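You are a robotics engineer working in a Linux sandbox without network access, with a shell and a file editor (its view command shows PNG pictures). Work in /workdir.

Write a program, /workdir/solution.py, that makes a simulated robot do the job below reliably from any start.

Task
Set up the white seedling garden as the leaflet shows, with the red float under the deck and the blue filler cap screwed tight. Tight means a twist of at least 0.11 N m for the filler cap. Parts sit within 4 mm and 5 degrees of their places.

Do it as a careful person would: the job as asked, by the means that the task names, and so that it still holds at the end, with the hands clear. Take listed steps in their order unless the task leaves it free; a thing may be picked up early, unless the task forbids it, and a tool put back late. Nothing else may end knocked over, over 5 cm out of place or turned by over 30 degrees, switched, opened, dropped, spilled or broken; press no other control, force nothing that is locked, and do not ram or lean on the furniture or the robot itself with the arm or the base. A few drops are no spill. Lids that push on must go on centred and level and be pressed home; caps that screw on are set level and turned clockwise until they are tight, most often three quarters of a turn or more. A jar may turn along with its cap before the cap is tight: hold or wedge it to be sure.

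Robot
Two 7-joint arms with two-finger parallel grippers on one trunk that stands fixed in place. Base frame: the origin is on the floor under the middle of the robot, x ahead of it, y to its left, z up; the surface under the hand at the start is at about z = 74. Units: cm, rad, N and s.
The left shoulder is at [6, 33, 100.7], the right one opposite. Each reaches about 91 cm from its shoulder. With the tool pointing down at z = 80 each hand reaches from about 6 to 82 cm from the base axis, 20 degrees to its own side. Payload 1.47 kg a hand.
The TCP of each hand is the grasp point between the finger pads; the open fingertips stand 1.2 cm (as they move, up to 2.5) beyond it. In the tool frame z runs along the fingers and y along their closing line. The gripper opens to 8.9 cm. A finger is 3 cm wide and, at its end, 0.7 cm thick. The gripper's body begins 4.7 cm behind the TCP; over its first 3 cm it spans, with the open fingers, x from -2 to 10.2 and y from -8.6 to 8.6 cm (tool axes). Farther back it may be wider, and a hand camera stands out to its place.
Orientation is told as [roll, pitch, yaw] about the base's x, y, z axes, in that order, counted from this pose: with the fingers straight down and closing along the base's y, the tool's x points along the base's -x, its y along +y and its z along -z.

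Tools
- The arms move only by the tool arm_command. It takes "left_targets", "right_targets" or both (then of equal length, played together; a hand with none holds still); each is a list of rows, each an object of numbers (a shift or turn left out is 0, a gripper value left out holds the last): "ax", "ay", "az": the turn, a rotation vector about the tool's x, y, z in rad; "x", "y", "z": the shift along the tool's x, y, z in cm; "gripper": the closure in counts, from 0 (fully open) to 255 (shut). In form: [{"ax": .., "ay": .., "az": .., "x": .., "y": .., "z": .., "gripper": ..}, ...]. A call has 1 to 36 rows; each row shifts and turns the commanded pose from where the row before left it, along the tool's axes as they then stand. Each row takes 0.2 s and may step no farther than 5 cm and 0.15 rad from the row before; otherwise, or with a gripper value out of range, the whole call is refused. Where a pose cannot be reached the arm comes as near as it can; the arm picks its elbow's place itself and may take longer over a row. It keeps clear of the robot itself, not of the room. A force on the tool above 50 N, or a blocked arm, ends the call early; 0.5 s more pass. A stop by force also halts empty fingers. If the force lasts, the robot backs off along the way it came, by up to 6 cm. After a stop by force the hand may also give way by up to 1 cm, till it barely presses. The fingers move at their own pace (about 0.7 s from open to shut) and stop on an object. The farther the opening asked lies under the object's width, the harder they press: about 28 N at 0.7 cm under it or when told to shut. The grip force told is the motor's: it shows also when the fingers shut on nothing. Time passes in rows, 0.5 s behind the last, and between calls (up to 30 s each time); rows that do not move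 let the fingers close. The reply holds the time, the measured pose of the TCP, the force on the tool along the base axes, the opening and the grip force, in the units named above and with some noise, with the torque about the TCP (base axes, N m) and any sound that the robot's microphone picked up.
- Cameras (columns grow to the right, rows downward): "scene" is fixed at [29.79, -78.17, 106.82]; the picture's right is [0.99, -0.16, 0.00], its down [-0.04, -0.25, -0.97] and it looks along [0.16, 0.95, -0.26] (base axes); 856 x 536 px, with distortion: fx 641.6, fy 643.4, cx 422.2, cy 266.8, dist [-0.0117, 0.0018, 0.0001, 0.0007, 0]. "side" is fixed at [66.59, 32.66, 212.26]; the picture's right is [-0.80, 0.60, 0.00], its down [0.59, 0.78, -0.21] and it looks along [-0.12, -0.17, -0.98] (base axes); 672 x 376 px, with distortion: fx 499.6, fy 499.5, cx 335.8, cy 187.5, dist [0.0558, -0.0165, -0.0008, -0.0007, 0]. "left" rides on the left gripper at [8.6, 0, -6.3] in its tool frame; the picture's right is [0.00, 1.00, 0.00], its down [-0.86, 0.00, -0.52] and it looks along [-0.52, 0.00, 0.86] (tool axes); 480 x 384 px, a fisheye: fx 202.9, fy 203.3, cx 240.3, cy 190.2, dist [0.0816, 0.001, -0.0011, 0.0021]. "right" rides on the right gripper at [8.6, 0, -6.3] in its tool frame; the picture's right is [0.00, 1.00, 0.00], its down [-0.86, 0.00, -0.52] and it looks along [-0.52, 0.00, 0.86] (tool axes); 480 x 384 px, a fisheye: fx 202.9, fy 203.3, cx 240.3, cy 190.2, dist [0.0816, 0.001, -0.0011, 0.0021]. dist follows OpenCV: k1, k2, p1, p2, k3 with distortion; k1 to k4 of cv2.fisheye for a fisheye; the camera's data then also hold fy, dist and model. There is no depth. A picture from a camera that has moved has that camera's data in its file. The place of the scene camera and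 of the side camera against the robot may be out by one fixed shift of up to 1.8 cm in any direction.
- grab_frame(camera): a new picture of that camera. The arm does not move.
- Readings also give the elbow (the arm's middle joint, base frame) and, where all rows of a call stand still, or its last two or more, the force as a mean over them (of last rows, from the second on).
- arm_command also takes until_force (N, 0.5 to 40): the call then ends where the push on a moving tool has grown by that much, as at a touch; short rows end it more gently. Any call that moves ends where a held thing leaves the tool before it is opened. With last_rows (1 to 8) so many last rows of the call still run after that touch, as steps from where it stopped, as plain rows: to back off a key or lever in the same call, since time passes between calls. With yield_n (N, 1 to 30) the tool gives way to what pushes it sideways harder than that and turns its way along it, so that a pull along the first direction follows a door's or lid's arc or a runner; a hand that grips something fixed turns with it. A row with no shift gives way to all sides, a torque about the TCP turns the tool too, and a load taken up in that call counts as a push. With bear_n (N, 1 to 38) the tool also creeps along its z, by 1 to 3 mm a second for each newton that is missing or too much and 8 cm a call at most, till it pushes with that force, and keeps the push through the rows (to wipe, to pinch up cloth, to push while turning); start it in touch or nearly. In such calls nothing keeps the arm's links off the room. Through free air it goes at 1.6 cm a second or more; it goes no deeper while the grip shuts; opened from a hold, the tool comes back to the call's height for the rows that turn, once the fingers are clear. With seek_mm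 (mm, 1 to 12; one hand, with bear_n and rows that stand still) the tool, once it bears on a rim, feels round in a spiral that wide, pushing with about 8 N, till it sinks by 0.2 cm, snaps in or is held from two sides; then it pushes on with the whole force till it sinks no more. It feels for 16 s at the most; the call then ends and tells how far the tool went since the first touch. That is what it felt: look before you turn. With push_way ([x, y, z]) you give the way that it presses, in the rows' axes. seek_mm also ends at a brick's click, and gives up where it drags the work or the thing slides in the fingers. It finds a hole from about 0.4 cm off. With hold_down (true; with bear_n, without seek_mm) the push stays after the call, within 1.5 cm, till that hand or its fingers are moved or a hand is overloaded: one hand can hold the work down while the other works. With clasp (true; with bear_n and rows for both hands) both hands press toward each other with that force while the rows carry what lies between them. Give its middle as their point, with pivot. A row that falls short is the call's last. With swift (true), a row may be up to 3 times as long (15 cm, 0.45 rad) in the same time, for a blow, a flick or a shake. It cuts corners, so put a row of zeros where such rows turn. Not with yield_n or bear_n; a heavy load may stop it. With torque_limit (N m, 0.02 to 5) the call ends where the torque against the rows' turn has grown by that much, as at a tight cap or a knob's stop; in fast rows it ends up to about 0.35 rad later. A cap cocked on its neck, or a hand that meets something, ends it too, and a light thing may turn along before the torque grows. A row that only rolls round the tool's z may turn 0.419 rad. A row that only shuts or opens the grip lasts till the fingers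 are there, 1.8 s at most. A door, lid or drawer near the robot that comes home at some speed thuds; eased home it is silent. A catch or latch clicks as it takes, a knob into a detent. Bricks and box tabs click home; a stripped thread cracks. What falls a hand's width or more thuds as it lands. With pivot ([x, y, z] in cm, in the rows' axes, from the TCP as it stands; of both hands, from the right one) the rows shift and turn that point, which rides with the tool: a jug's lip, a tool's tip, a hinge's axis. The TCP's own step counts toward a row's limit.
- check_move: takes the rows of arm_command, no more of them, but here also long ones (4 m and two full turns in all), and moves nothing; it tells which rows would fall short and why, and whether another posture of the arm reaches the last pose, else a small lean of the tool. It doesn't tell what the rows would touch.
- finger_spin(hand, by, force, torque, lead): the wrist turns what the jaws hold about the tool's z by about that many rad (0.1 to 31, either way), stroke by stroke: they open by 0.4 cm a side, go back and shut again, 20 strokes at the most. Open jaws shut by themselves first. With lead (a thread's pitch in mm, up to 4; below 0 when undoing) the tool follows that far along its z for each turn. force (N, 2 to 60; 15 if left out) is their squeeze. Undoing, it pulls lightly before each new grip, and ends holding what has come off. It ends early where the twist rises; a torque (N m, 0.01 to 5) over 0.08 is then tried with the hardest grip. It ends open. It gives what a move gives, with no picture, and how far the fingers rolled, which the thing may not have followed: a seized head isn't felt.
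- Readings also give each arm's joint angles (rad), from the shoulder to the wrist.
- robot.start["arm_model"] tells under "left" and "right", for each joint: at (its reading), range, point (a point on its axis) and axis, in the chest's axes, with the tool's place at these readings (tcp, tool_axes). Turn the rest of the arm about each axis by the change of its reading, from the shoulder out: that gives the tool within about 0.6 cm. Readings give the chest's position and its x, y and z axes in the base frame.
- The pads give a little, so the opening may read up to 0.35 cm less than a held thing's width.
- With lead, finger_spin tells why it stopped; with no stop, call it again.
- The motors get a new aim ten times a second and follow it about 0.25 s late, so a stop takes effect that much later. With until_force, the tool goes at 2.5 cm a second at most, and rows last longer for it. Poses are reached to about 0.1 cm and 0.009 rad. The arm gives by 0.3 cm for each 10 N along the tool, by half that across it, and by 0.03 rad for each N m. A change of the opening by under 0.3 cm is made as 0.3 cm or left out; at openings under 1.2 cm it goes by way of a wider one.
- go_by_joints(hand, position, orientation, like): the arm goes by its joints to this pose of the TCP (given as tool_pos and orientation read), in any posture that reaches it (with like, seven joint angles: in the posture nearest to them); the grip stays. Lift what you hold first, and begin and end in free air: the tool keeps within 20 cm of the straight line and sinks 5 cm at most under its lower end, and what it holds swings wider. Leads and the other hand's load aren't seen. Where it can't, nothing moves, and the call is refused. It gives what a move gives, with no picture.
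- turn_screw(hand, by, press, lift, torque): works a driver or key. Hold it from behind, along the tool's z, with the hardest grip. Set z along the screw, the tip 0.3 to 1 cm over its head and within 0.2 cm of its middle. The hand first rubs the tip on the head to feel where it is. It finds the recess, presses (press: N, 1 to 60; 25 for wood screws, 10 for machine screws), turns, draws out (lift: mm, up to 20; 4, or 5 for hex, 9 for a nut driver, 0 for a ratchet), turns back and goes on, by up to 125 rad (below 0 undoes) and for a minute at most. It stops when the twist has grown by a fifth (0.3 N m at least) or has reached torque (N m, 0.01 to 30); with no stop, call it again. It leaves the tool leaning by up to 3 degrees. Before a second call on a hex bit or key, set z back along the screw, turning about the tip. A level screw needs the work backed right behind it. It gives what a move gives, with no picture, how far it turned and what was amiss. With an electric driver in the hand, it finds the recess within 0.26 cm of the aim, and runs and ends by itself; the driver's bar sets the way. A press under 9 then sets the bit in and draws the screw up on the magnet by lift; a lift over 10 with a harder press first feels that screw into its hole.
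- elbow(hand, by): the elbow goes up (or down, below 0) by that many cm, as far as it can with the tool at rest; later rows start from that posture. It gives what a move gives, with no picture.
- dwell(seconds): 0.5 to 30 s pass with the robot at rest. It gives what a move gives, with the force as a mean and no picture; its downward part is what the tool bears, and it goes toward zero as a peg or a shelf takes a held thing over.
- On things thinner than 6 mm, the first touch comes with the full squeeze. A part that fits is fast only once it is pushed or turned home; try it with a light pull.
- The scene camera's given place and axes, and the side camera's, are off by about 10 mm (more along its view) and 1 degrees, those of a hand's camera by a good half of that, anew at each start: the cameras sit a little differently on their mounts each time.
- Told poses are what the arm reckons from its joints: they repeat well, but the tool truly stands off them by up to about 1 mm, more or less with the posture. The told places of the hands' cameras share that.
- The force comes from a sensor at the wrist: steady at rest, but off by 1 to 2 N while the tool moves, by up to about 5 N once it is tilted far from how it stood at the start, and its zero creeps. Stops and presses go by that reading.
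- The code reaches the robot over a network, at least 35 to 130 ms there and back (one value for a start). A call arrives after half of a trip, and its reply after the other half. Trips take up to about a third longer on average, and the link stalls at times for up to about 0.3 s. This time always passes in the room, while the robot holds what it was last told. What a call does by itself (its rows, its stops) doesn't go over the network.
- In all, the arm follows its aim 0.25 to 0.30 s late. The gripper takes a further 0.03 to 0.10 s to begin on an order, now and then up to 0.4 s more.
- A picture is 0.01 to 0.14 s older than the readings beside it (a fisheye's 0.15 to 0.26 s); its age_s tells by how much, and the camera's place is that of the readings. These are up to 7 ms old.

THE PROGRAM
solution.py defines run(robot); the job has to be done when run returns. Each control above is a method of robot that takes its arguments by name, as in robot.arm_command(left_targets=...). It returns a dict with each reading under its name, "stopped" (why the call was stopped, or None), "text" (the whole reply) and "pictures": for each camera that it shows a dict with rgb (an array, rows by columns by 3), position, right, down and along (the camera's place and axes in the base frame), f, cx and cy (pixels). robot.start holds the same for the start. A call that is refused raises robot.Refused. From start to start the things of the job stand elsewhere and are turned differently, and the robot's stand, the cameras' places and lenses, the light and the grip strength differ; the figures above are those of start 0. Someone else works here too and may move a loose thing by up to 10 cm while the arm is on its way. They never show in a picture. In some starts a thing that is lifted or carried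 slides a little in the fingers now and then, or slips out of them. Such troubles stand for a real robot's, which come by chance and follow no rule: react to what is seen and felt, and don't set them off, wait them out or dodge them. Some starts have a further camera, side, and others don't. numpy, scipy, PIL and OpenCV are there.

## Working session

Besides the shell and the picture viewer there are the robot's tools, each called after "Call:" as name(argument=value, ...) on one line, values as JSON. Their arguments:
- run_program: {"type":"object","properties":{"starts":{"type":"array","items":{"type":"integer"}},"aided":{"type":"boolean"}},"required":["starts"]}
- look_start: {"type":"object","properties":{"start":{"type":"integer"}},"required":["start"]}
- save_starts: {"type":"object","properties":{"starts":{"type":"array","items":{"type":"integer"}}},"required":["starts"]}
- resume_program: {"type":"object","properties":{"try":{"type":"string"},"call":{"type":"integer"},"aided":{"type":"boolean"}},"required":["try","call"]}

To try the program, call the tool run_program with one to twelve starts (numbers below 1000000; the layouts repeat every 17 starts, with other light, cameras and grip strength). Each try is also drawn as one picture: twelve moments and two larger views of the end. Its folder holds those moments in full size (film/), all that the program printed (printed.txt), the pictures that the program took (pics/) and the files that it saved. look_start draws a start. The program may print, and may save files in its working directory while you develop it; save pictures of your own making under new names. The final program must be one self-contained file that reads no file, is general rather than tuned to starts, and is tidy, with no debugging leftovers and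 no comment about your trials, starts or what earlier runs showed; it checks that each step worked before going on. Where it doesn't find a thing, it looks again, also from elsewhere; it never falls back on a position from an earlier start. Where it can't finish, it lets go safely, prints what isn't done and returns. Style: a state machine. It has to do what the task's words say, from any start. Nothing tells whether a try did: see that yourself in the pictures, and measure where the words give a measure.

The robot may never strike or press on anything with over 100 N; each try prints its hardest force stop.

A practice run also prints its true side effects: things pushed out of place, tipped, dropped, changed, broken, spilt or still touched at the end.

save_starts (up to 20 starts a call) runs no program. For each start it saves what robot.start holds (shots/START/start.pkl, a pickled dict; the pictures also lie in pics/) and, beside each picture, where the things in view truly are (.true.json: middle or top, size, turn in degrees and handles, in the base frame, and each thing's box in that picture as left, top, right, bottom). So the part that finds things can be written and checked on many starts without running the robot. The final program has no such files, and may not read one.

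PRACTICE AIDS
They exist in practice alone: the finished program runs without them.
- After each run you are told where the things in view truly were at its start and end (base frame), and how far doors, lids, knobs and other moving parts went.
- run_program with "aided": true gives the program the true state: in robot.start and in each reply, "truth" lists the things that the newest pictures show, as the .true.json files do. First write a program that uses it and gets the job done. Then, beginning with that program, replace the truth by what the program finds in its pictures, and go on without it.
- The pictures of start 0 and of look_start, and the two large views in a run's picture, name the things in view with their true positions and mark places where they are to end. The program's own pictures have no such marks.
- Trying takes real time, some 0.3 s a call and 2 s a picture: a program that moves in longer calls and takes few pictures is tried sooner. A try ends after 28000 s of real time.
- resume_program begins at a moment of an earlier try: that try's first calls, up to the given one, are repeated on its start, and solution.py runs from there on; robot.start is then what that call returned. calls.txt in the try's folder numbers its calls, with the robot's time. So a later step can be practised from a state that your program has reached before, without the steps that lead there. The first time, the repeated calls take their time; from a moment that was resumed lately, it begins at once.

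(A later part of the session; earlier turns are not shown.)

```bash
cd /workdir; cat src/h_room.py src/i_plan.py src/j_job.py
```

```text
# ---------------------------------------------------------------- the room as it is known

WALL_BEHIND_EDGE = 3.0
STANDING = pose((0, 0, TABLE))
FOUND = 0.4
# How far a part may be off in the fingers if it has kept its place, and if it has slid.
HELD = np.array([0.08, 0.04, 0.08, 0.003, 0.015, 0.003])
SLID = np.array([0.4, 0.04, 0.4, 0.003, 0.08, 0.003])
SLIDES = [(x, z) for x in (-1.6, -0.8, 0, 0.8, 1.6) for z in (-0.3, 0.5, 1.3)]
# Room kept free for tall things until they have been found.
UNSURVEYED = [block(200, 300, 0, TABLE + 20, x=125), block(200, 300, 0, TABLE + 28, x=168)]


def standing(doubt):
    """The spread of a thing that stands where it is thought to, give or take the doubt."""
    return np.array([doubt, doubt, 0.08, 0.003, 0.003, 0.06 * doubt])


def with_mount(shift, share=1.0):
    """The spread of a standing thing's place together with that of a camera's mount."""
    return np.diag([shift, shift, 0, 0, 0, 0.06 * shift] + [0.4 * share] * 3
                   + [0.01 * share] * 3)[:, [0, 1, 5, 6, 7, 8, 9, 10, 11]]


class Room:
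    """The robot, its latest readings and the things that it has found."""

    def __init__(self, robot):
        self.robot, self.readings = robot, robot.start
        self.left, self.right = self.hands = [Hand(self, side) for side in HANDS]
        self.things, self.unknown, self.top = [], UNSURVEYED, None
        self.views = [View(hand, robot.start["pictures"][hand.side]) for hand in self.hands]
        for view in self.views:
            tints, shown = view.plan(GRID[50:130:2, 50:240:2], TABLE)
            wooden = shown & (norm(tints[..., :2] - (0.27, 0.38)) < 0.2)
            view.hand.wood = np.median(tints[wooden], axis=0)
        self.find_table(self.views[:1])

    def call(self, control, **arguments):
        """Use one of the robot's controls; tells why it was stopped, if it was."""
        self.readings = getattr(self.robot, control)(**arguments)
        return self.readings["stopped"]

    def scenery(self, but=()):
        """The solids of all known things but the given ones."""
        return [solid for thing in self.things if thing not in but
                for solid in placed(thing.frame, thing.kind.solids)]

    def obstacles(self, hand, but=(), later=False):
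        """All that a hand and its load must keep clear of, now or once the other is at rest."""
        room = [block(400, 400, 0, TABLE), block(400, 100, 0, 300, y=self.wall + 50), *self.unknown]
        other = hand.other.solids(hand.other.home if later else hand.other.joints)
        return room + other + self.scenery([*but, *hand.riders])

    def find_table(self, views):
        """Find the table top's extent, where the wood's colour ends; the wall is at its left."""
        wooden = shown = 0
        for view in views:
            tints, seen = view.plan(GRID, TABLE)
            wooden += seen & (norm(tints[..., :2]) < 0.17) & (tints[..., 2] > -0.2)
            shown += seen
        evidence = wooden - 0.4 * shown
        left = 200 + np.argmax(np.cumsum(evidence[60:120, 200:].sum(axis=0)))
        depth = np.cumsum(evidence[:, left - 40:left - 4].sum(axis=1))
        front, back = np.argmin(depth[:80]), np.argmax(depth)
        self.top = np.array([GRID[[front, back], 0, 0], GRID[0, [0, left], 1]])

    @property
    def wall(self):
        return self.top[1, 1] + WALL_BEHIND_EDGE

    def measure(self, thing, views, spread, **options):
        """Fit a thing to the views, and move it there if it is found."""
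        match = fit(thing, views, self.scenery(thing.group()), spread, **options)
        found = match.share > FOUND and match.count > 15
        if found:
            thing.frame = match.frame
        self.report(thing, match)
        return found

    def refit(self, thing, views, doubt):
        """Measure where a thing is: first with all that it stands on, then by itself."""
        root = thing.root()
        found = self.measure(root, views, standing(doubt), pivot=pose(root.frame[:3, 3]))
        if found and (thing is not root or thing.riders):
            found = self.measure(thing, views, standing(0.1), alone=True)
        return found

    def measure_load(self, hand, views):
        """Find how the held part sits between the pads, along which it may have slid."""
        part, = hand.riders
        believed, others, matches = part.local, self.scenery([part]), []
        for x, z in [(0, 0)] + SLIDES:
            part.local = pose((x, 0, z)) @ believed
            spread = SLID if matches else HELD
            matches.append(fit(part, views, others, spread, pivot=hand.frame))
        part.local = believed
        match = max(matches, key=lambda match: match.share + 0.1 * (match is matches[0]))
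        self.report(part, match)
        if match.share > FOUND:
            part.frame = match.frame
        return match.share > FOUND

    def look_round(self, hand, point, distance, bearings):
        """Pictures of a point from each of the bearings that the hand can take."""
        views = []
        for bearing in bearings:
            with suppress(Unreachable):
                views.append(hand.look_at(np.array(point), distance, bearing + np.array([0, -0.3, 0.3])))
        return views

    def report(self, thing, match):
        pass

    def find(self, thing, views, area=None, rests=(STANDING,), yaws=None, tries=5):
        """The matches, best first, for places where a thing like this one seems to be."""
        others, frame = self.scenery(thing.group()), thing.frame
        taken, matches = Bodies(others + [block(1, 1, 0, 1)]), []
        doubt = 0.5 if thing.kind.places == ROUND else 1.0
        for rest in rests:
            spots = spot(thing, views, others, rest, self.top if area is None else area, yaws)
            free = (spot_ for spot_ in spots if taken.distance(carry(
                spot_[0], beads(thing.solids(thing.frame))[:, :3])).min() > 0.2)
            for thing.frame, score in islice(free, tries):
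                spread = (doubt, doubt, 0, 0, 0, 0.06 * (thing.kind.places < ROUND or rest[2, 2] < 0.9))
                match = fit(thing, views, others, np.array(spread), pivot=pose(thing.frame[:3, 3]))
                if match.share > FOUND and match.count > 30:
                    matches.append((match.share * score ** 0.3, match))
        thing.frame = frame
        return [match for _, match in sorted(matches, key=lambda pair: -pair[0])]

    def add(self, make, views, count=1, **options):
        """Find up to so many things of a sort, and take them into the room."""
        added = []
        for match in self.find(make(), views, tries=4 + 2 * count, **options):
            if len(added) < count:
                thing = make()
                thing.frame = match.frame
                if not self.things or Bodies(self.scenery()).distance(beads(thing.solids())[:, :3]).min() > 0.2:
                    self.report(thing, match)
                    self.things += thing.group()
                    added.append(thing)
        return added

    def orient(self, thing, views, spread):
        """Settle which way round a nearly symmetrical thing stands."""
        matches = []
        for thing.frame in (thing.frame, thing.frame @ upright(0, 0, 0, np.pi)):
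            matches.append(fit(thing, views, self.scenery([thing]), spread))
        thing.frame = max(matches, key=lambda match: match.share).frame

    def calibrate(self, hand, deck, views, deck_doubt, mount_doubt=1.0):
        """Find how the hand's camera truly sits, from views of the deck from several sides."""
        views = [view for view in views if view.hand is hand]
        spread = with_mount(deck_doubt, mount_doubt)
        for batch in [[view] for view in views] + [views]:
            if batch is views:
                spread = with_mount(0.1, 0.3)
            match = fit(deck, batch, self.scenery([deck]), spread)
            if match.share > 0.6:
                deck.frame, hand.correction, spread = match.frame, match.correction, match.spread
        self.report(deck, match)
        if match.share < 0.6:
            raise Setback(f"the {hand.side} camera's pictures of the deck don't agree")
        hand.doubt = 0.2

    def rest(self, hand):
        """Take the hand out of the other's way."""
        y = min(32, self.wall - 22) if hand is self.left else -46
        if norm(hand.frame[:3, 3] - (30, y, 114)) > 2:
            tools = [[upright(30, y, 114, yaw) @ pose(rotation=TOOL_DOWN)] for yaw in range(6)]
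            costs, joints = hand.postures(tools, Bodies(self.obstacles(hand)), hand.beads())
            hand.travel(joints[np.argmin(costs)])
        hand.home = hand.joints


# ---------------------------------------------------------------- the leaflet's steps

# A part goes to its seat on the part of an earlier step, its base. It comes in from lead above
# the seat. It is pressed home with push, or let go at drop above the seat if fingers don't fit.
# A part that hides its base from the hand's camera has the base measured before it is taken.
Step = namedtuple("Step", "name kind base seat lead push drop hides", defaults=(0, 0, False))
PLACES = ("at the float's end", "in the middle", "at the cap's end")

STAGES = [
    [Step("float", FLOAT, "tank", (STEM_X, HOLE_Y, FLOOR), 1.7)],
    [Step("deck", DECK, "tank", (0, 0, LEDGE), 2.7, push=6, hides=True)],
    [Step("filler cap", CAP, "deck", (NECK_X, HOLE_Y, 0.8), 1.5)],
    [Step(f"net cup {place}", CUP, "deck", (x, HOLE_Y, PLATE - 3.7), 3.7, drop=0.8)
     for place, x in zip(PLACES, HOLE_XS)],
    [Step(f"plug {place}", PLUG, f"net cup {place}", (0, 0, 0.3), 4.7, drop=0.8) for place in PLACES],
    [Step(f"dome {place}", DOME, f"net cup {place}", (0, 0, 4.0), 3.0, push=6) for place in PLACES],
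    [Step(kind.name, kind, "deck", (x, RAIL_Y, PLATE), 1.5, push=6) for kind, x in zip(MARKERS, HOLE_XS)],
    [Step(f"post {place}", POST, "tank", (x, 0, 2.0), 4.5, push=8)
     for place, x in zip(PLACES[::2], (-SOCKET_X, SOCKET_X))],
    [Step("lamp bar", BAR, "tank", (0, 0, 17.5), 1.5, push=8, hides=True)]]


# ---------------------------------------------------------------- choosing a grip

# A tool that is tilted about its closing line reaches farther; above zero the camera is on top.
TILTS = (0.0, 0.15, -0.15, 0.3, -0.3, 0.45, -0.45, 0.6, 0.78)
PICK_RISE, RELEASE_ROOM = 10.0, 0.8

# hold is the tool's pose in the part's frame.
Plan = namedtuple("Plan", "cost hand grip hold")
# A straight way down to a part, or a seat, at frame; joints is the posture at its top.
Way = namedtuple("Way", "cost frame joints")


def hold_of(grip, tilt):
    """The tool's pose in the part's frame, with the fingers' lowest corner at the grip's depth."""
    heading = turn(grip.yaw * UP)
    rotation = heading @ turn((0, tilt, 0)) @ TOOL_DOWN
    tip = grip.point + heading @ (-0.85 * np.sin(tilt), 0, 1.5 * abs(np.sin(tilt)))
    return pose(tip - fingertip(grip.width) * rotation[:, 2], rotation)


def best_way(hand, kind, frame, hold, rise, openings, obstacles):
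    """The best of the turns in which the hand can come down to a part of the kind at frame."""
    frames = [frame @ upright(0, 0, 0, 2 * np.pi * k / kind.places) for k in range(kind.places)]
    strokes = [[raised(frame @ hold, share * rise) for share in (1, 0.6, 0.3, 0)] for frame in frames]
    spheres = np.vstack([PALM_BEADS] + [finger_beads(opening) for opening in openings])
    costs, joints = hand.postures(strokes, Bodies(obstacles), spheres)
    best = np.argmin(costs)
    return Way(costs[best], frames[best], joints[best])


def way_to_part(plan, part, obstacles):
    return best_way(plan.hand, part.kind, part.frame, plan.hold, PICK_RISE,
                    (plan.grip.opening, plan.grip.width), obstacles)


def way_to_seat(plan, step, seat, obstacles):
    rise = max(step.lead + 3, TABLE + RIM + 3 - seat[2, 3])
    return best_way(plan.hand, step.kind, raised(seat, step.drop), plan.hold, rise - step.drop,
                    (plan.grip.width + RELEASE_ROOM,), obstacles)


def plan_for(room, part, step, seat):
    """The hand and hold that serve best both to take the part and to seat it, or None."""
    best = Plan(np.inf, None, None, None)
    for tilt in TILTS:
        for hand in room.hands:
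            obstacles = room.obstacles(hand, [part], later=True)
            crossing = max(0, -hand.arm.sign * part.frame[1, 3]) / 20
            for grip in part.kind.grips:
                cost = 3 * abs(tilt) + 0.1 * abs(grip.point[0]) + crossing
                plan = Plan(cost, hand, grip, hold_of(grip, tilt))
                if plan.cost + 0.5 < best.cost:
                    plan = plan._replace(cost=plan.cost + way_to_part(plan, part, obstacles).cost)
                if plan.cost + 0.5 < best.cost:
                    plan = plan._replace(cost=plan.cost + way_to_seat(plan, step, seat, obstacles).cost)
                    best = min(best, plan, key=lambda plan: plan.cost)
    return best if best.hand else None

# ---------------------------------------------------------------- the state machine

TOUCH = 4.0


class Job:
    """Each state is a method that returns the next state."""

    def __init__(self, robot):
        self.room = Room(robot)
        self.placed, self.setbacks = {}, 0
        self.step = self.part = self.plan = None

    def run(self, state):
        while state:
            try:
                state = state()
            except (Setback, self.room.robot.Refused) as trouble:
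                print(f"Setback: {trouble}")
                state = None

    @property
    def hand(self):
        return self.plan.hand

    def seat_of(self, step):
        return self.placed[step.base].frame @ pose(step.seat)

    def survey(self):
        room = self.room
        views = room.views
        for hand, y in ((room.right, -22), (room.left, 24)):
            views += room.look_round(hand, (58, y, TABLE), 44, (0, hand.arm.sign * np.pi / 2, np.pi))
            room.rest(hand)
        deck = Thing(DECK)
        deck.frame = spot(deck, views, [], STANDING, room.top)[0][0]
        room.orient(deck, views[2:3], with_mount(1.0))
        room.things.append(deck)
        room.calibrate(room.right, deck, views, 1.0)
        room.calibrate(room.left, deck, views, 0.1)
        room.find_table([view for view in views if view.hand is room.left])
        room.add(lambda: Thing(BAR), views)
        tank, = room.add(lambda: Thing(TANK), views)
        room.orient(tank, views, standing(0.3))
        room.add(loaded_rack, views)
        behind = (tank.frame[0, 3] + 5, room.top[0, 1] - 10), room.top[1]
        room.add(leaflet, views, 2, area=behind, yaws=np.arange(-1.8, -1.3, 0.05))
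        room.unknown, self.placed["tank"] = [], tank
        for hand in room.hands:
            close = room.look_round(hand, deck.frame[:3, 3], 22, np.arange(4) * np.pi / 2)
            room.calibrate(hand, deck, close, 0.1, 0.3)
            views += close
            room.rest(hand)
        for kind, count in ((FLOAT, 1), (CAP, 1), (CUP, 3), (PLUG, 3), (DOME, 3)):
            room.add(lambda: Thing(kind), views, count, area=room.top + (2, -2))
        return self.choose

    def choose(self):
        """Take up the next open step, with the part that has farthest to go."""
        stages = ([step for step in stage if step.name not in self.placed] for stage in STAGES)
        steps = next(filter(None, stages), None)
        if not steps:
            return None
        pairs = [(step, part) for step in steps for part in self.room.things
                 if part.kind is step.kind and part not in self.placed.values()]
        pairs.sort(key=lambda pair: -norm((self.seat_of(pair[0]) - pair[1].frame)[:3, 3]))
        for self.step, self.part in pairs:
            self.plan = plan_for(self.room, self.part, self.step, self.seat_of(self.step))
            if self.plan:
                return self.approach
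        raise Setback(f"no way to take the {steps[0].kind.name}")

    def approach(self):
        """Bring the open hand over the part, and see whether it is still there."""
        room, hand, part = self.room, self.hand, self.part
        room.rest(hand.other)
        if self.step.hides:
            base, seat = self.placed[self.step.base], self.seat_of(self.step)
            views = room.look_round(hand, seat[:3, 3], 20, yaw_of(seat) + np.array([0, np.pi]))
            room.refit(base, views, 0.5)
        way = way_to_part(self.plan, part, room.obstacles(hand, [part]))
        if np.isinf(way.cost):
            raise Setback(f"no way to the {part.name}")
        part.frame = way.frame
        hand.set_opening(self.plan.grip.opening)
        hand.travel(way.joints)
        self.views = [hand.picture()]
        if not room.refit(part, self.views, 0.5):
            raise Setback(f"the {part.name} isn't where it was")
        return self.grasp

    def grasp(self):
        room, hand, part = self.room, self.hand, self.part
        _, _, grip, hold = self.plan
        hand.shift(raised(part.frame @ hold, 7))
        if hand.shift(part.frame @ hold, until_force=5):
            raise Setback(f"the hand met something on its way to the {part.name}")
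        room.refit(part, self.views + [hand.picture()], 0.1)
        hand.shift(part.frame @ hold)
        hand.set_opening(0)
        if abs(hand.opening - grip.width + 0.1) > 0.4:
            raise Setback(f"the fingers didn't close on the {part.name}")
        part.mount(hand)
        part.local = pose((0, -carry(part.local, grip.point)[1], 0)) @ part.local
        hand.shift(raised(hand.frame, PICK_RISE), step=2.5)
        return self.carry

    def carry(self):
        """Bring the part over its seat."""
        room, hand, part, step = self.room, self.hand, self.part, self.step
        way = way_to_seat(self.plan, step, self.seat_of(step), room.obstacles(hand))
        if np.isinf(way.cost):
            raise Setback(f"no way to the seat of the {step.name}")
        self.turned = inverse(raised(self.seat_of(step), step.drop)) @ way.frame
        hand.travel(way.joints)
        return self.aim

    def goal(self, height=0.0):
        """The tool's pose that holds the part so high over its seat."""
        seat = self.seat_of(self.step) @ pose(rotation=self.turned[:3, :3])
        return raised(seat, height) @ inverse(self.part.local)

    def aim(self):
        """Measure the seat, and the part in the fingers, and line them up."""
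        room, hand, part, step = self.room, self.hand, self.part, self.step
        for doubt in (0.5, 0.1):
            views = [hand.picture()]
            if not room.measure_load(hand, views):
                raise Setback(f"the {part.name} isn't in the hand")
            if not step.hides and not room.refit(self.placed[step.base], views, doubt):
                raise Setback("the tank isn't where it was")
            hand.shift(self.goal(step.lead + 0.6))
        return self.seat

    def seat(self):
        hand, part, step = self.hand, self.part, self.step
        hand.shift(self.goal(step.drop or -1.5), step=0.2, until_force=TOUCH)
        if step.push:
            hand.press(step.push)
        return self.tighten if step.kind is CAP else self.release

    def tighten(self):
        """Turn the cap clockwise, stroke by stroke. Bearing down on it holds the tank still."""
        room, hand, cap = self.room, self.hand, self.part
        _, _, grip, hold = self.plan
        centre, obstacles = self.seat_of(self.step)[:3, 3], Bodies(room.obstacles(hand))
        for _ in range(6):
            angle = hand.swing_room(centre, -1, hand.beads(), obstacles)
            stopped = hand.swing(centre, angle, 0.09, torque_limit=0.2, **hand.bearing(6))
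            room.call("dwell", seconds=0.5)
            if stopped:
                return self.release
            level = upright(*centre[:2], cap.frame[2, 3], yaw_of(cap.frame))
            hand.set_opening(grip.width + RELEASE_ROOM)
            hand.shift(level @ hold)
            hand.swing(centre, hand.swing_room(centre, 1, hand.beads(), obstacles), 0.14)
            hand.set_opening(0)
            cap.local = inverse(hold)
        raise Setback("the cap doesn't get tight")

    def release(self):
        hand, part, step = self.hand, self.part, self.step
        hand.set_opening(self.plan.grip.width + RELEASE_ROOM)
        part.mount(self.placed[step.base])
        part.frame = raised(part.frame, -step.drop)
        hand.shift(raised(hand.frame, 7), step=2)
        return self.check

    def check(self):
        room, hand, part, step = self.room, self.hand, self.part, self.step
        views = [hand.picture()]
        room.refit(self.placed[step.base], views, 0.1)
        room.measure(part, views, np.array([0.15, 0.15, 0.2, 0.02, 0.02, 0.02]))
        self.placed[step.name] = part
        return self.choose


def run(robot):
    job = Job(robot)
    job.run(job.survey)
```

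```bash
cd /workdir; cat dev/log.py dev/x.py dev/y.py resume.py tr.sh show.py t6.py
```

```text
import pickle, os, traceback, time, io, base64, zlib
np.set_printoptions(precision=2, suppress=True, linewidth=200)
LOG, SNAPS, DEV = [], {}, {'job': None, 'stop': None}
_trace = open('trace.txt', 'w')
def note(*a): print(*a, file=_trace, flush=True)
def six(f): return np.r_[f[:3, 3], np.degrees(turn_of(f))]
KINDS = {k.name: k for k in [TANK, DECK, FLOAT, CAP, CUP, PLUG, DOME, POST, BAR, RACK, STAND, SHEET] + MARKERS}
def room_state(room):
    ix = lambda b: None if b is None else b.side if isinstance(b, Hand) else room.things.index(b) if b in room.things else None
    return dict(things=[(t.name, ix(t.base), t.local if ix(t.base) is not None else t.frame) for t in room.things], top=room.top,
                hands=[(h.correction, h.doubt, h.wood, h.home) for h in room.hands])
def set_room(room, s):
    room.things = [Thing(KINDS[n]) for n, _, _ in s['things']]; room.top = s['top']; room.unknown = []
    for h, (h.correction, h.doubt, h.wood, h.home) in zip(room.hands, s['hands']): h.riders = []
    for t, (_, b, local) in zip(room.things, s['things']):
        t.mount(None if b is None else getattr(room, b) if isinstance(b, str) else room.things[b], local)
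def plain(r): return {k: v for k, v in r.items() if k not in ('pictures', 'text')}
def snapshot(job):
    ix = lambda t: job.room.things.index(t) if t in job.room.things else None
    o = {k: v for k, v in vars(job).items() if k not in ('room', 'placed', 'step', 'part', 'plan', 'views') and not callable(v)}
    return dict(room=room_state(job.room), placed={k: ix(t) for k, t in job.placed.items()}, step=job.step and job.step.name, part=ix(job.part),
                plan=job.plan and (job.plan.hand.side, tuple(job.plan.grip), job.plan.hold), other=pickle.loads(pickle.dumps(o)), start=DEV['start'], readings=plain(job.room.readings))
def restore(robot, s):
    DEV['start'] = s['start']
    room = Room.__new__(Room); room.robot, room.readings = robot, s['start']
    room.left, room.right = room.hands = [Hand(room, side) for side in HANDS]
    room.readings = {**s['readings'], 'stopped': None}; room.left.aim, room.right.aim = room.left.frame, room.right.frame; room.views = []; set_room(room, s['room'])
    _room = Room.__new__, Room.__init__
    job = Job.__new__(Job); globals()['Room'], keep = (lambda r: room), Room
    Job.__init__(job, robot); globals()['Room'] = keep
    vars(job).update(s['other']); job.placed = {k: room.things[i] for k, i in s['placed'].items()}
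    job.step = next((t for st in STAGES for t in st if t.name == s['step']), None); job.part = None if s['part'] is None else room.things[s['part']]
    job.plan = s['plan'] and Plan(0, getattr(room, s['plan'][0]), Grip(*s['plan'][1]), s['plan'][2]); job.views = []
    return job
class Counted:
    def __init__(s, robot): s.r, s.n, s.start, s.Refused = robot, 0, robot.start, robot.Refused
    def __getattr__(s, name):
        def f(**a):
            s.n += 1
            return getattr(s.r, name)(**a)
        return f
_view_init = View.__init__
def _logged(self, hand, picture):
    _view_init(self, hand, picture)
    self.number = len(LOG)
    LOG.append((hand.side, plain(hand.room.readings), dict(picture), room_state(hand.room)))
    note(f'  pic {self.number}')
View.__init__ = _logged
_call = Room.call
def _told(self, control, **a):
    t = self.readings['time_s']; s = _call(self, control, **a); r = self.readings
    side = a.get('hand') or ('left' if 'left_targets' in a else 'right')
    if control == 'go_by_joints':
        note(f"  go {side} {np.array(a['position'])} q {np.array(r[side+'_joint angles'])} dq {np.abs(np.array(r[side+'_joint angles'])-a['like']).max():.2f} dp {norm(np.array(r[side+'_tool_pos'])-a['position']):.2f} w {r[side+'_gripper_width']} {r['time_s']-t:.1f}s {s or ''}")
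    elif control == 'dwell' and DEV.get('state') == 'tighten':
        note('  dwell', r[DEV['job'].hand.side + '_wrist_force'], r[DEV['job'].hand.side + '_torque'])
    elif control != 'dwell':
        o = {k: v for k, v in a.items() if not k.endswith('targets') and k not in ('push_way', 'pivot')}
        note(f"  {control[:3]} {o or ''} {r[side+'_tool_pos']} m{(getattr(self, side).frame - getattr(self, side).aim)[:3, 3]} F {r[side+'_wrist_force']} T {r[side+'_torque']} w {r[side+'_gripper_width']} g {r[side+'_grip_force']} el {np.array(r[side+'_elbow'])[1]} {r['time_s']-t:.1f}s {(s or '')[:17] + (s or '')[28:90]}".replace(', ', ','))
    extra = [(k, v) for k, v in r.items() if k not in ('pictures', 'text', 'stopped', 'time_s', 'truth') and not k.startswith(('left', 'right', 'chest', 'stopped'))]
    if extra: note('     !', extra)
    if DEV.get('text'): note(r['text'])
    return s
Room.call = _told
_fit = fit
def fit(thing, views, others, spread, pivot=None, alone=False):
    m = _fit(thing, views, others, spread, pivot, alone)
    if DEV['job'] and DEV.get('state') not in ('survey', 'search') and spread is not SLID:
        p = thing.frame if pivot is None else pivot
        d = inverse(p) @ m.frame @ inverse(thing.frame) @ p
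        note(f"    fit {thing.name} {m.share:.2f} {m.count:.0f} d {six(d)}")
    return m
def _report(self, thing, m):
    if DEV.get('state') in ('survey', 'search'): note(f"    found {thing.name} {m.share:.2f} {six(m.frame)}")
Room.report = _report
_ml = Room.measure_load
def _measure_load(self, hand, views):
    b = hand.riders[0].local; ok = _ml(self, hand, views); d = six(hand.riders[0].local @ inverse(b))
    if norm(d[:3]) > 0.25 or norm(d[3:]) > 2.5: note('    SLID', d)
    return ok
Room.measure_load = _measure_load
def dump():
    pickle.dump(LOG, open('log.pkl', 'wb')); pickle.dump(SNAPS, open('snaps.pkl', 'wb'))
def traced(name):
    inner = getattr(Job, name)
    def state(job):
        n = job.room.robot.n + DEV.get('offset', 0); DEV['state'] = name
        if DEV['stop'] and DEV['stop'](job, name): return None
        SNAPS[n, name] = snapshot(job)
        o = f"[{n}] {name.upper()} t={job.room.readings['time_s']:.0f}"
        if name == 'approach': o += f" {job.step.name} {job.part.frame[:2,3]} {job.hand.side} cost {job.plan.cost:.1f} tilt {lean_of(job.plan.hold @ pose(rotation=TOOL_DOWN)):.2f}"
        if name in ('release', 'tighten', 'choose') and job.part is not None and job.step.base in job.placed: o += f" off {six(inverse(job.seat_of(job.step)) @ job.part.frame)}"
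        note(o)
        return inner(job)
    state.__name__ = name
    setattr(Job, name, state)
for _n in 'survey choose approach grasp carry aim seat tighten release check search recover inspect give_up set_aside'.split():
    if hasattr(Job, _n): traced(_n)
RESUME = None
def run(robot):
    robot = Counted(robot); t0 = time.process_time()
    try:
        if RESUME:
            (DEV['offset'], name), s = pickle.loads(zlib.decompress(base64.b64decode(RESUME))); job = restore(robot, s)
        else:
            DEV['start'] = plain(robot.start); job = Job(robot); name = 'survey'
        DEV['job'] = job
        job.run(getattr(job, name))
    except Exception:
        traceback.print_exc()
    note('cpu', time.process_time() - t0)
    dump()
def probe(job, offsets, depth=-0.6, force=8):
    h, step = job.hand, job.step
    for o in offsets:
        S = job.seat_of(step); off = lambda z: S @ upright(o[0], o[1], 0, o[2] if len(o) > 2 else 0) @ inverse(S) @ job.goal(z)
        h.shift(off(step.lead + 0.5)); s = h.shift(off(depth), step=0.2, until_force=4)
        a = six(inverse(S) @ job.part.frame); fa = h.reading('wrist_force')
        h.press(force); b = six(inverse(S) @ job.part.frame); fb = h.reading('wrist_force')
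        print(o, 'touch', a[:3], fa, 'pressed', b, fb, h.reading('torque'), file=open('exp.txt', 'a'))
        h.shift(raised(h.frame, 0.5), step=0.25); print('      pull', h.reading('wrist_force'), file=open('exp.txt', 'a'))
        h.shift(raised(h.frame, step.lead + 0.2), step=1)
_tr = Room.call
def _c(self, control, **a):
    s = _tr(self, control, **a)
    if control == 'go_by_joints':
        note(self.readings['text'][:900]); self.right.picture()
    return s
Room.call = _c
_carry = Job.carry
def _exp(job):
    job.hand.picture(); _carry(job); job.hand.picture()
Job.carry = _exp
"""resume.py RUN CALL [STATE] -> dev/resume.py holding that snapshot"""
import sys,pickle,zlib,base64,glob
S=pickle.load(open(glob.glob(f'runs/{sys.argv[1]}*')[0]+'/snaps.pkl','rb'))
k=[k for k in S if k[0]==int(sys.argv[2]) and (len(sys.argv)<4 or k[1]==sys.argv[3])][0]
open('dev/resume.py','w').write(f"RESUME = {base64.b64encode(zlib.compress(pickle.dumps((k,S[k]))))!r}\n"); print(k)
#!/bin/bash
# tr.sh RUN [from-pattern] : compact trace
f=$(ls -d /workdir/runs/$1* | head -1)/trace.txt
sed -n "/${2:-.}/,\$p" $f | grep -v "^  go.*s $" | grep -v "^  arm  .*s $" | sed 's/  */ /g; s/\[ /[/g; s/ \]/]/g' | awk '/^ pic/{printf "%s", $0; next} {print}' | cut -c1-${W:-190}
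"""show.py RUN pic:thing[:half] ... -> v/a.png; thing index/name in the room state of the NEXT picture (after the fits)"""
from off import *
_o=open; exec(open('dev/log.py').read().split("_view_init =")[0].replace("open('trace.txt', 'w')","sys.stdout"))
def load(run):
    L=pickle.load(open(glob.glob(f'runs/{run}*')[0]+'/log.pkl','rb')); S=pickle.load(open(glob.glob(f'runs/{run}*')[0]+'/snaps.pkl','rb'))
    s=list(S.values())[-1]; room=Room.__new__(Room); room.readings=s['start']; room.left,room.right=room.hands=[Hand(room,x) for x in HANDS]
    return L,S,room
def at(L,room,i):
    side,rd,p,st=L[i]; set_room(room,st); room.readings=rd; v=View(getattr(room,side),p); v.pic=p; return v
def whole(v,room,dots=True,gain=1.3,scale=1.5):
    im=cv2.resize((255*np.clip(v.pic['rgb']*gain/255,0,1)**.8).astype(np.uint8),None,fx=scale,fy=scale,interpolation=cv2.INTER_CUBIC); B=Bodies(room.scenery())
    for t in room.things if dots else []:
        if t.kind.edges:
            for u in (v.project(visible_edges(t,v,B,True)[0])+.5)*scale-.5: cv2.circle(im,(int(u[0]*16),int(u[1]*16)),10,(255,0,255),-1,cv2.LINE_AA,4)
    return im
if __name__=='__main__':
    L,S,room=load(sys.argv[1]); ims=[]
    for a in sys.argv[2:]:
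        i=int(a.strip('n')); ims.append(whole(at(L,room,i),room,'n' not in a))
    lib.grid(ims,2 if len(ims)<5 else 3,'v/a.png',sys.argv[2:])
"""t6.py RUN half pic:name ... zoomed overlays"""
from show import *
L,S,room=load(sys.argv[1]); ims=[]; half=float(sys.argv[2])
for a in sys.argv[3:]:
    i,name=a.split(':'); v=at(L,room,int(i)); c=[t for t in room.things if t.name.startswith(name)]
    t=min(c,key=lambda t:norm(t.frame[:3,3]-v.hand.frame[:3,3])); P=carry(t.frame,np.vstack([e.points for e in t.kind.edges]).mean(0))
    ims.append(overlay(v,[t],P,half,400,room.scenery(t.group()),1.2))
lib.grid(ims,min(4,len(ims)),'v/a.png',sys.argv[3:])
```

```bash
cd /workdir; W=210 ./tr.sh 015 '^\[131\]' | head -60; echo ......; W=200 ./tr.sh 015 '^\[231\]' | tail -42
```

```text
[131] TIGHTEN t=183 off [-0.04 0.1 0.54 0.07 -0.02 0.19]
 arm {'torque_limit': 0.2,'bear_n': 6} [57.52,-19.88,84.28] m[-0.13 -0.2 -0.17] F [-2.1,0.2,7.9] T [-0.08,0.12,0.02] w 3.52 g 27.9 el -25.6 7.4s 
 dwell [-1.7, 0.0, 8.0] [-0.04, 0.17, 0.02]
 arm {'torque_limit': 0.2,'bear_n': 6} [57.64,-19.85,83.75] m[0.04 -0.04 -0.51] F [-0.4,-1.0,5.6] T [-0.05,0.13,0.01] w 3.52 g 27.9 el -25.91 7.5s 
 dwell [-0.9, -0.9, 5.6] [-0.08, 0.11, 0.02]
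 arm {'torque_limit': 0.2,'bear_n': 6} [57.56,-19.74,83.36] m[-0.04 0.07 -0.39] F [-1.7,-0.9,7.1] T [-0.09,0.11,0.02] w 3.52 g 28.0 el -25.1 1.8s 
 dwell [-1.4, -0.8, 6.6] [-0.09, 0.13, 0.03]
 arm {'torque_limit': 0.2,'bear_n': 6} [57.57,-19.81,82.97] m[-0.03 -0. -0.39] F [-0.7,0.3,0.9] T [-0.02,-0.07,-0.04] w 3.52 g 28.1 el -25.5 1.4s stopped in row 4 ): the torque grew by the amount asked; the com
 dwell [-0.2, 0.5, 0.2] [-0.06, 0.0, -0.02]
[151] RELEASE t=224 off [0.02 -0.01 -0.92 -0.55 -0.44 177.74]
[153] CHECK t=226
 pic 4 fit tank 0.74 248 d [0.04 0.04 0.11 0.09 -0.09 0.12]
 fit deck 0.61 62 d [0.03 -0.04 0.01 0.01 0.05 0.14]
 fit cap 0.85 41 d [0.13 -0.08 0.85 -0. 0.05 -0.]
[155] CHOOSE t=227 off [-0.11 0.07 -0.07 -0.64 -0.44 177.74]
[155] APPROACH t=227 net cup at the cap's end [73.32 33.07] left cost 1.5 tilt 0.15
 pic 5 fit net cup 0.63 55 d [0.34 0.16 0.01 0. 0. 0.02]
[160] GRASP t=236
 arm {'until_force': 5} [73.65,33.02,79.56] m[-0.01 -0. 0.01] F [-0.1,-0.1,0.6] T [-0.02,-0.01,0.0] w 6.6 g 0.0 el 31.4 3.4s 
 pic 6 fit net cup 0.59 107 d [0. 0.01 -0.02 0.04 -0. 0.]
[167] CARRY t=246
[170] AIM t=252
 pic 7 fit net cup 0.48 32 d [0.04 -0. 0.04 0. 0.53 -0.]
 fit tank 0.84 279 d [0.05 -0.1 0.01 -0.09 -0.26 -0.27]
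 fit deck 0.93 44 d [-0.02 -0.01 -0. 0. -0.02 0.16]
 pic 8 fit net cup 0.44 29 d [-0.05 0.02 0.03 -0.01 -0.31 0.]
 fit tank 0.72 243 d [-0.01 0.01 -0.06 -0.03 -0.16 -0.02]
 fit deck 0.78 47 d [-0.04 0.02 -0. 0.03 0.03 0.14]
[176] SEAT t=257
 arm {'until_force': 4.0} [57.7,-14.25,83.36] m[-0. -0.02 0.08] F [-0.1,-0.2,0.5] T [0.04,-0.01,0.01] w 4.63 g 26.7 el 16.21 4.3s 
[177] RELEASE t=261 off [0. 0.01 0.88 -0.07 0.13 -134.89]
[179] CHECK t=264
 pic 9 fit tank 0.75 380 d [0.01 -0.03 0.02 -0.02 -0.07 0.01]
 fit deck 0.91 83 d [-0.02 -0.01 -0.01 0.02 -0.01 -0.06]
 fit net cup 0.50 41 d [-0.06 -0.04 -0.07 0.19 0.06 0.]
[181] CHOOSE t=265 off [0.02 0.07 0. 0.09 -0.06 -134.88]
[181] APPROACH t=265 net cup in the middle [28.76 15.92] left cost 1.3 tilt 0.15
 pic 10 fit net cup 0.59 56 d [0.14 0. -0. -0.01 -0. -0.02]
[185] GRASP t=271
 arm {'until_force': 5} [29.05,15.79,79.58] m[-0.03 -0.03 0.04] F [-0.7,0.0,0.2] T [-0.01,-0.12,0.0] w 6.55 g 0.1 el 30.51 3.4s 
 pic 11 fit net cup 0.51 100 d [-0.01 0.01 -0.06 -0.02 -0.01 0.]
[192] CARRY t=280
[195] AIM t=286
 pic 12 fit net cup 0.52 38 d [-0.04 0.01 0.06 -0.01 -0.58 0.]
 fit tank 0.60 280 d [-0.09 -0.03 -0. -0.1 0.18 0.13]
 fit deck 0.67 53 d [-0.01 0.04 0.09 -0.05 0.01 -0.23]
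 pic 13 fit net cup 0.44 31 d [0. -0. 0. -0. -0.12 0.]
 fit tank 0.65 262 d [-0.02 -0.01 -0.02 -0.06 0.26 0.03]
 fit deck 0.71 47 d [0.02 0.04 0.03 -0.03 0.03 0.09]
[201] SEAT t=291
 arm {'until_force': 4.0} [58.42,-7.52,83.37] m[0.01 0.04 0.06] F [-0.5,0.0,0.0] T [-0.01,-0.09,0.01] w 4.68 g 26.9 el 18.2 4.2s 
[202] RELEASE t=295 off [-0.03 -0. 0.86 0.01 -0.14 -60.01]
[204] CHECK t=298
 pic 14 fit tank 0.57 334 d [-0.01 0.01 0.04 -0.05 0.1 -0.01]
 fit deck 0.60 58 d [-0.01 -0.01 0.03 -0.03 -0.02 -0.07]
 fit net cup 0.46 35 d [-0.02 0.07 -0.05 -0.26 0.16 -0.01]
[206] CHOOSE t=299 off [0.02 0.05 0.02 -0.14 0.14 -60.02]
[206] APPROACH t=299 net cup at the float's end [45.51 13.93] left cost 0.7 tilt 0.00
 pic 15 fit net cup 0.60 55 d [0.13 0.1 0. 0.01 -0.02 -0.]
[210] GRASP t=304
......
[274] SEAT t=388
 arm {'until_force': 4.0} [58.76,-7.77,88.41] m[0.09 0.04 2.51] F [-0.5,0.0,0.7] T [-0.01,-0.06,0.02] w 3.08 g 28.4 el 18.29 3.0s stopped in row 12): the force on the tool changed by as much as was as
[275] RELEASE t=391 off [-0.11 -0.02 3.31 -0.04 0.06 -30.17]
[277] CHECK t=393
 pic 29 fit tank 0.63 460 d [-0.01 0.03 0.01 0.01 0.03 -0.]
 fit net cup 0.57 37 d [-0.08 -0.05 -0. 0.01 -0.01 0.]
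 fit plug 0.34 12 d [-0.18 -0. -0.08 0.03 -0.62 0.]
[279] CHOOSE t=394 off [-0.11 -0.01 2.5 -0.04 0.06 -30.17]
[279] APPROACH t=394 plug at the float's end [37.16 14.08] left cost 0.7 tilt 0.00
 pic 30 fit plug 0.80 50 d [0.09 -0. -0. 0.01 0.01 -0.]
[283] GRASP t=400
 arm {'until_force': 5} [37.26,14.09,80.7] m[0.02 0.02 0.06] F [-0.4,-0.1,0.4] T [0.0,-0.07,0.02] w 4.92 g 0.0 el 29.98 3.4s 
 pic 31 fit plug 0.84 101 d [-0.01 0.03 -0.02 0. 0.02 0.01]
[290] CARRY t=409
[292] AIM t=412
 pic 32 fit plug 0.74 28 d [-0.01 0. 0.02 -0.01 -0.08 -0.]
 SLID [-0.69 0.02 1.11 -0.04 0.39 -0.]
 fit tank 0.62 396 d [0. -0.02 0. -0.18 0.05 0.09]
 fit net cup 0.54 38 d [-0.01 0.02 -0.02 -0. -0. 0.]
 pic 33 fit plug 0.84 33 d [0.01 -0.03 -0.01 0.04 0.22 0.01]
 fit tank 0.57 363 d [-0.03 0.02 -0. -0.09 0.21 0.06]
 fit net cup 0.54 37 d [-0.01 0.02 -0.04 -0. 0. 0.]
[298] SEAT t=417
 arm {'until_force': 4.0} [59.27,-0.86,88.39] m[0.07 -0.04 2.46] F [0.1,-0.2,1.0] T [-0.02,-0.07,0.01] w 3.08 g 28.5 el 21.6 3.3s stopped in row 14): the force on the tool changed by as much as was as
[299] RELEASE t=420 off [-0.02 0.07 3.26 0.03 -0.13 -30.07]
[301] CHECK t=423
 pic 34 fit tank 0.59 435 d [0. -0.02 -0.01 -0.02 -0.05 0.]
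 fit net cup 0.57 37 d [0.1 0.01 0.01 0. 0.02 0.]
 fit plug 0.55 19 d [0.13 0. 0.13 0.19 0.59 -0.07]
[303] CHOOSE t=424 off [0.16 -0.06 2.57 0.41 0.51 -30.13]
[303] APPROACH t=424 dome at the cap's end [47.62 39.19] left cost 0.9 tilt 0.15
 pic 35 fit dome 0.54 26 d [1.09 -0.57 0. -0. 0.01 -0.04]
[307] GRASP t=430
 arm {'until_force': 5} [48.82,38.46,78.28] m[-0.04 -0.01 0.01] F [0.0,0.2,0.3] T [-0.05,-0.03,0.02] w 6.6 g 0.0 el 22.72 3.4s 
 pic 36 fit dome 0.30 31 d [0.01 0.06 0.01 -0.01 0.01 0.]
[314] CARRY t=439
[317] AIM t=445
 pic 37 fit dome 0.18 7 d [0.06 0.02 0.01 -0.03 0.49 -0.]
 SLID [0.88 -0.01 0.59 -0. 2.17 -0.]
 fit tank 0.64 277 d [0.07 -0.02 -0.04 0.15 -0.18 -0.26]
 fit net cup 0.42 14 d [-0.03 0.07 -0. -0.01 -0.01 0.]
cpu 20.347386362
```

```bash
cd /workdir; ls runs/015_start60 runs/015_start60/film | head -50; cat off.py | head -50
```

```text
runs/015_start60:
calls.txt
film
film.png
log.pkl
pics
printed.txt
snaps.pkl
solution.py
trace.txt

runs/015_start60/film:
00_117s.png
01_130s.png
02_146s.png
03_171s.png
04_190s.png
05_220s.png
06_246s.png
07_275s.png
08_308s.png
09_362s.png
10_404s.png
11_446s.png
import glob,pickle,json,sys,time
for f in sorted(glob.glob('/workdir/src/*.py')): exec(compile(open(f).read(),f,'exec'))
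import lib
np.set_printoptions(precision=2,suppress=True,linewidth=170)
def truth(n):
    n%=17; T={}
    for k in (n,n+17,n+34):
        for f in glob.glob(f'/workdir/shots/{k}/pics/*.true.json'):
            for t in json.load(open(f))['things']: T[(t['name'],tuple(np.round(t['centre'])))]=t
    return list(T.values())
class Stub:
    class Refused(Exception): pass
def replay(folder):
    L=pickle.load(open(folder+'/log.pkl','rb')); r=Stub(); r.start={**L[0][1],'pictures':{L[0][0]:L[0][2],L[1][0]:L[1][2]}}
    room=Room(r); V=[]
    for e in L:
        side,rd,p=e[:3]
        room.readings=rd; h=room.left if side=='left' else room.right
        v=View(h,p); v.pic=p; v.rd=rd; v.extra=e[3:] ; V.append(v)
    return room,V
def libcam(v):
    c=v.camera; return lib.Cam({**v.pic,'position':c[:3,3],'right':c[:3,0],'down':c[:3,1],'along':c[:3,2]})
def overlay(v,things,P,half,size=450,others=(),gain=1.4,dots=True):
    im,vc=lib.zoom(libcam(v),P,half,size,gain); im=im.copy()
    for t in things:
        p=visible_edges(t,v,Bodies(list(others)+t.solids()),False)[0]
        for u in vc.proj(p):
            if np.all(abs(u)<5000) and dots: cv2.circle(im,(int(round(u[0]*16)),int(round(u[1]*16))),12,(255,0,255),-1,cv2.LINE_AA,4)
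    return im
def xyy(f): return np.r_[f[:2,3],np.degrees(yaw_of(f))]
```

```bash
cd /workdir; python3 show.py 015 n6 n9 n29 n35 n36 n37
```

```text
(no output)
```

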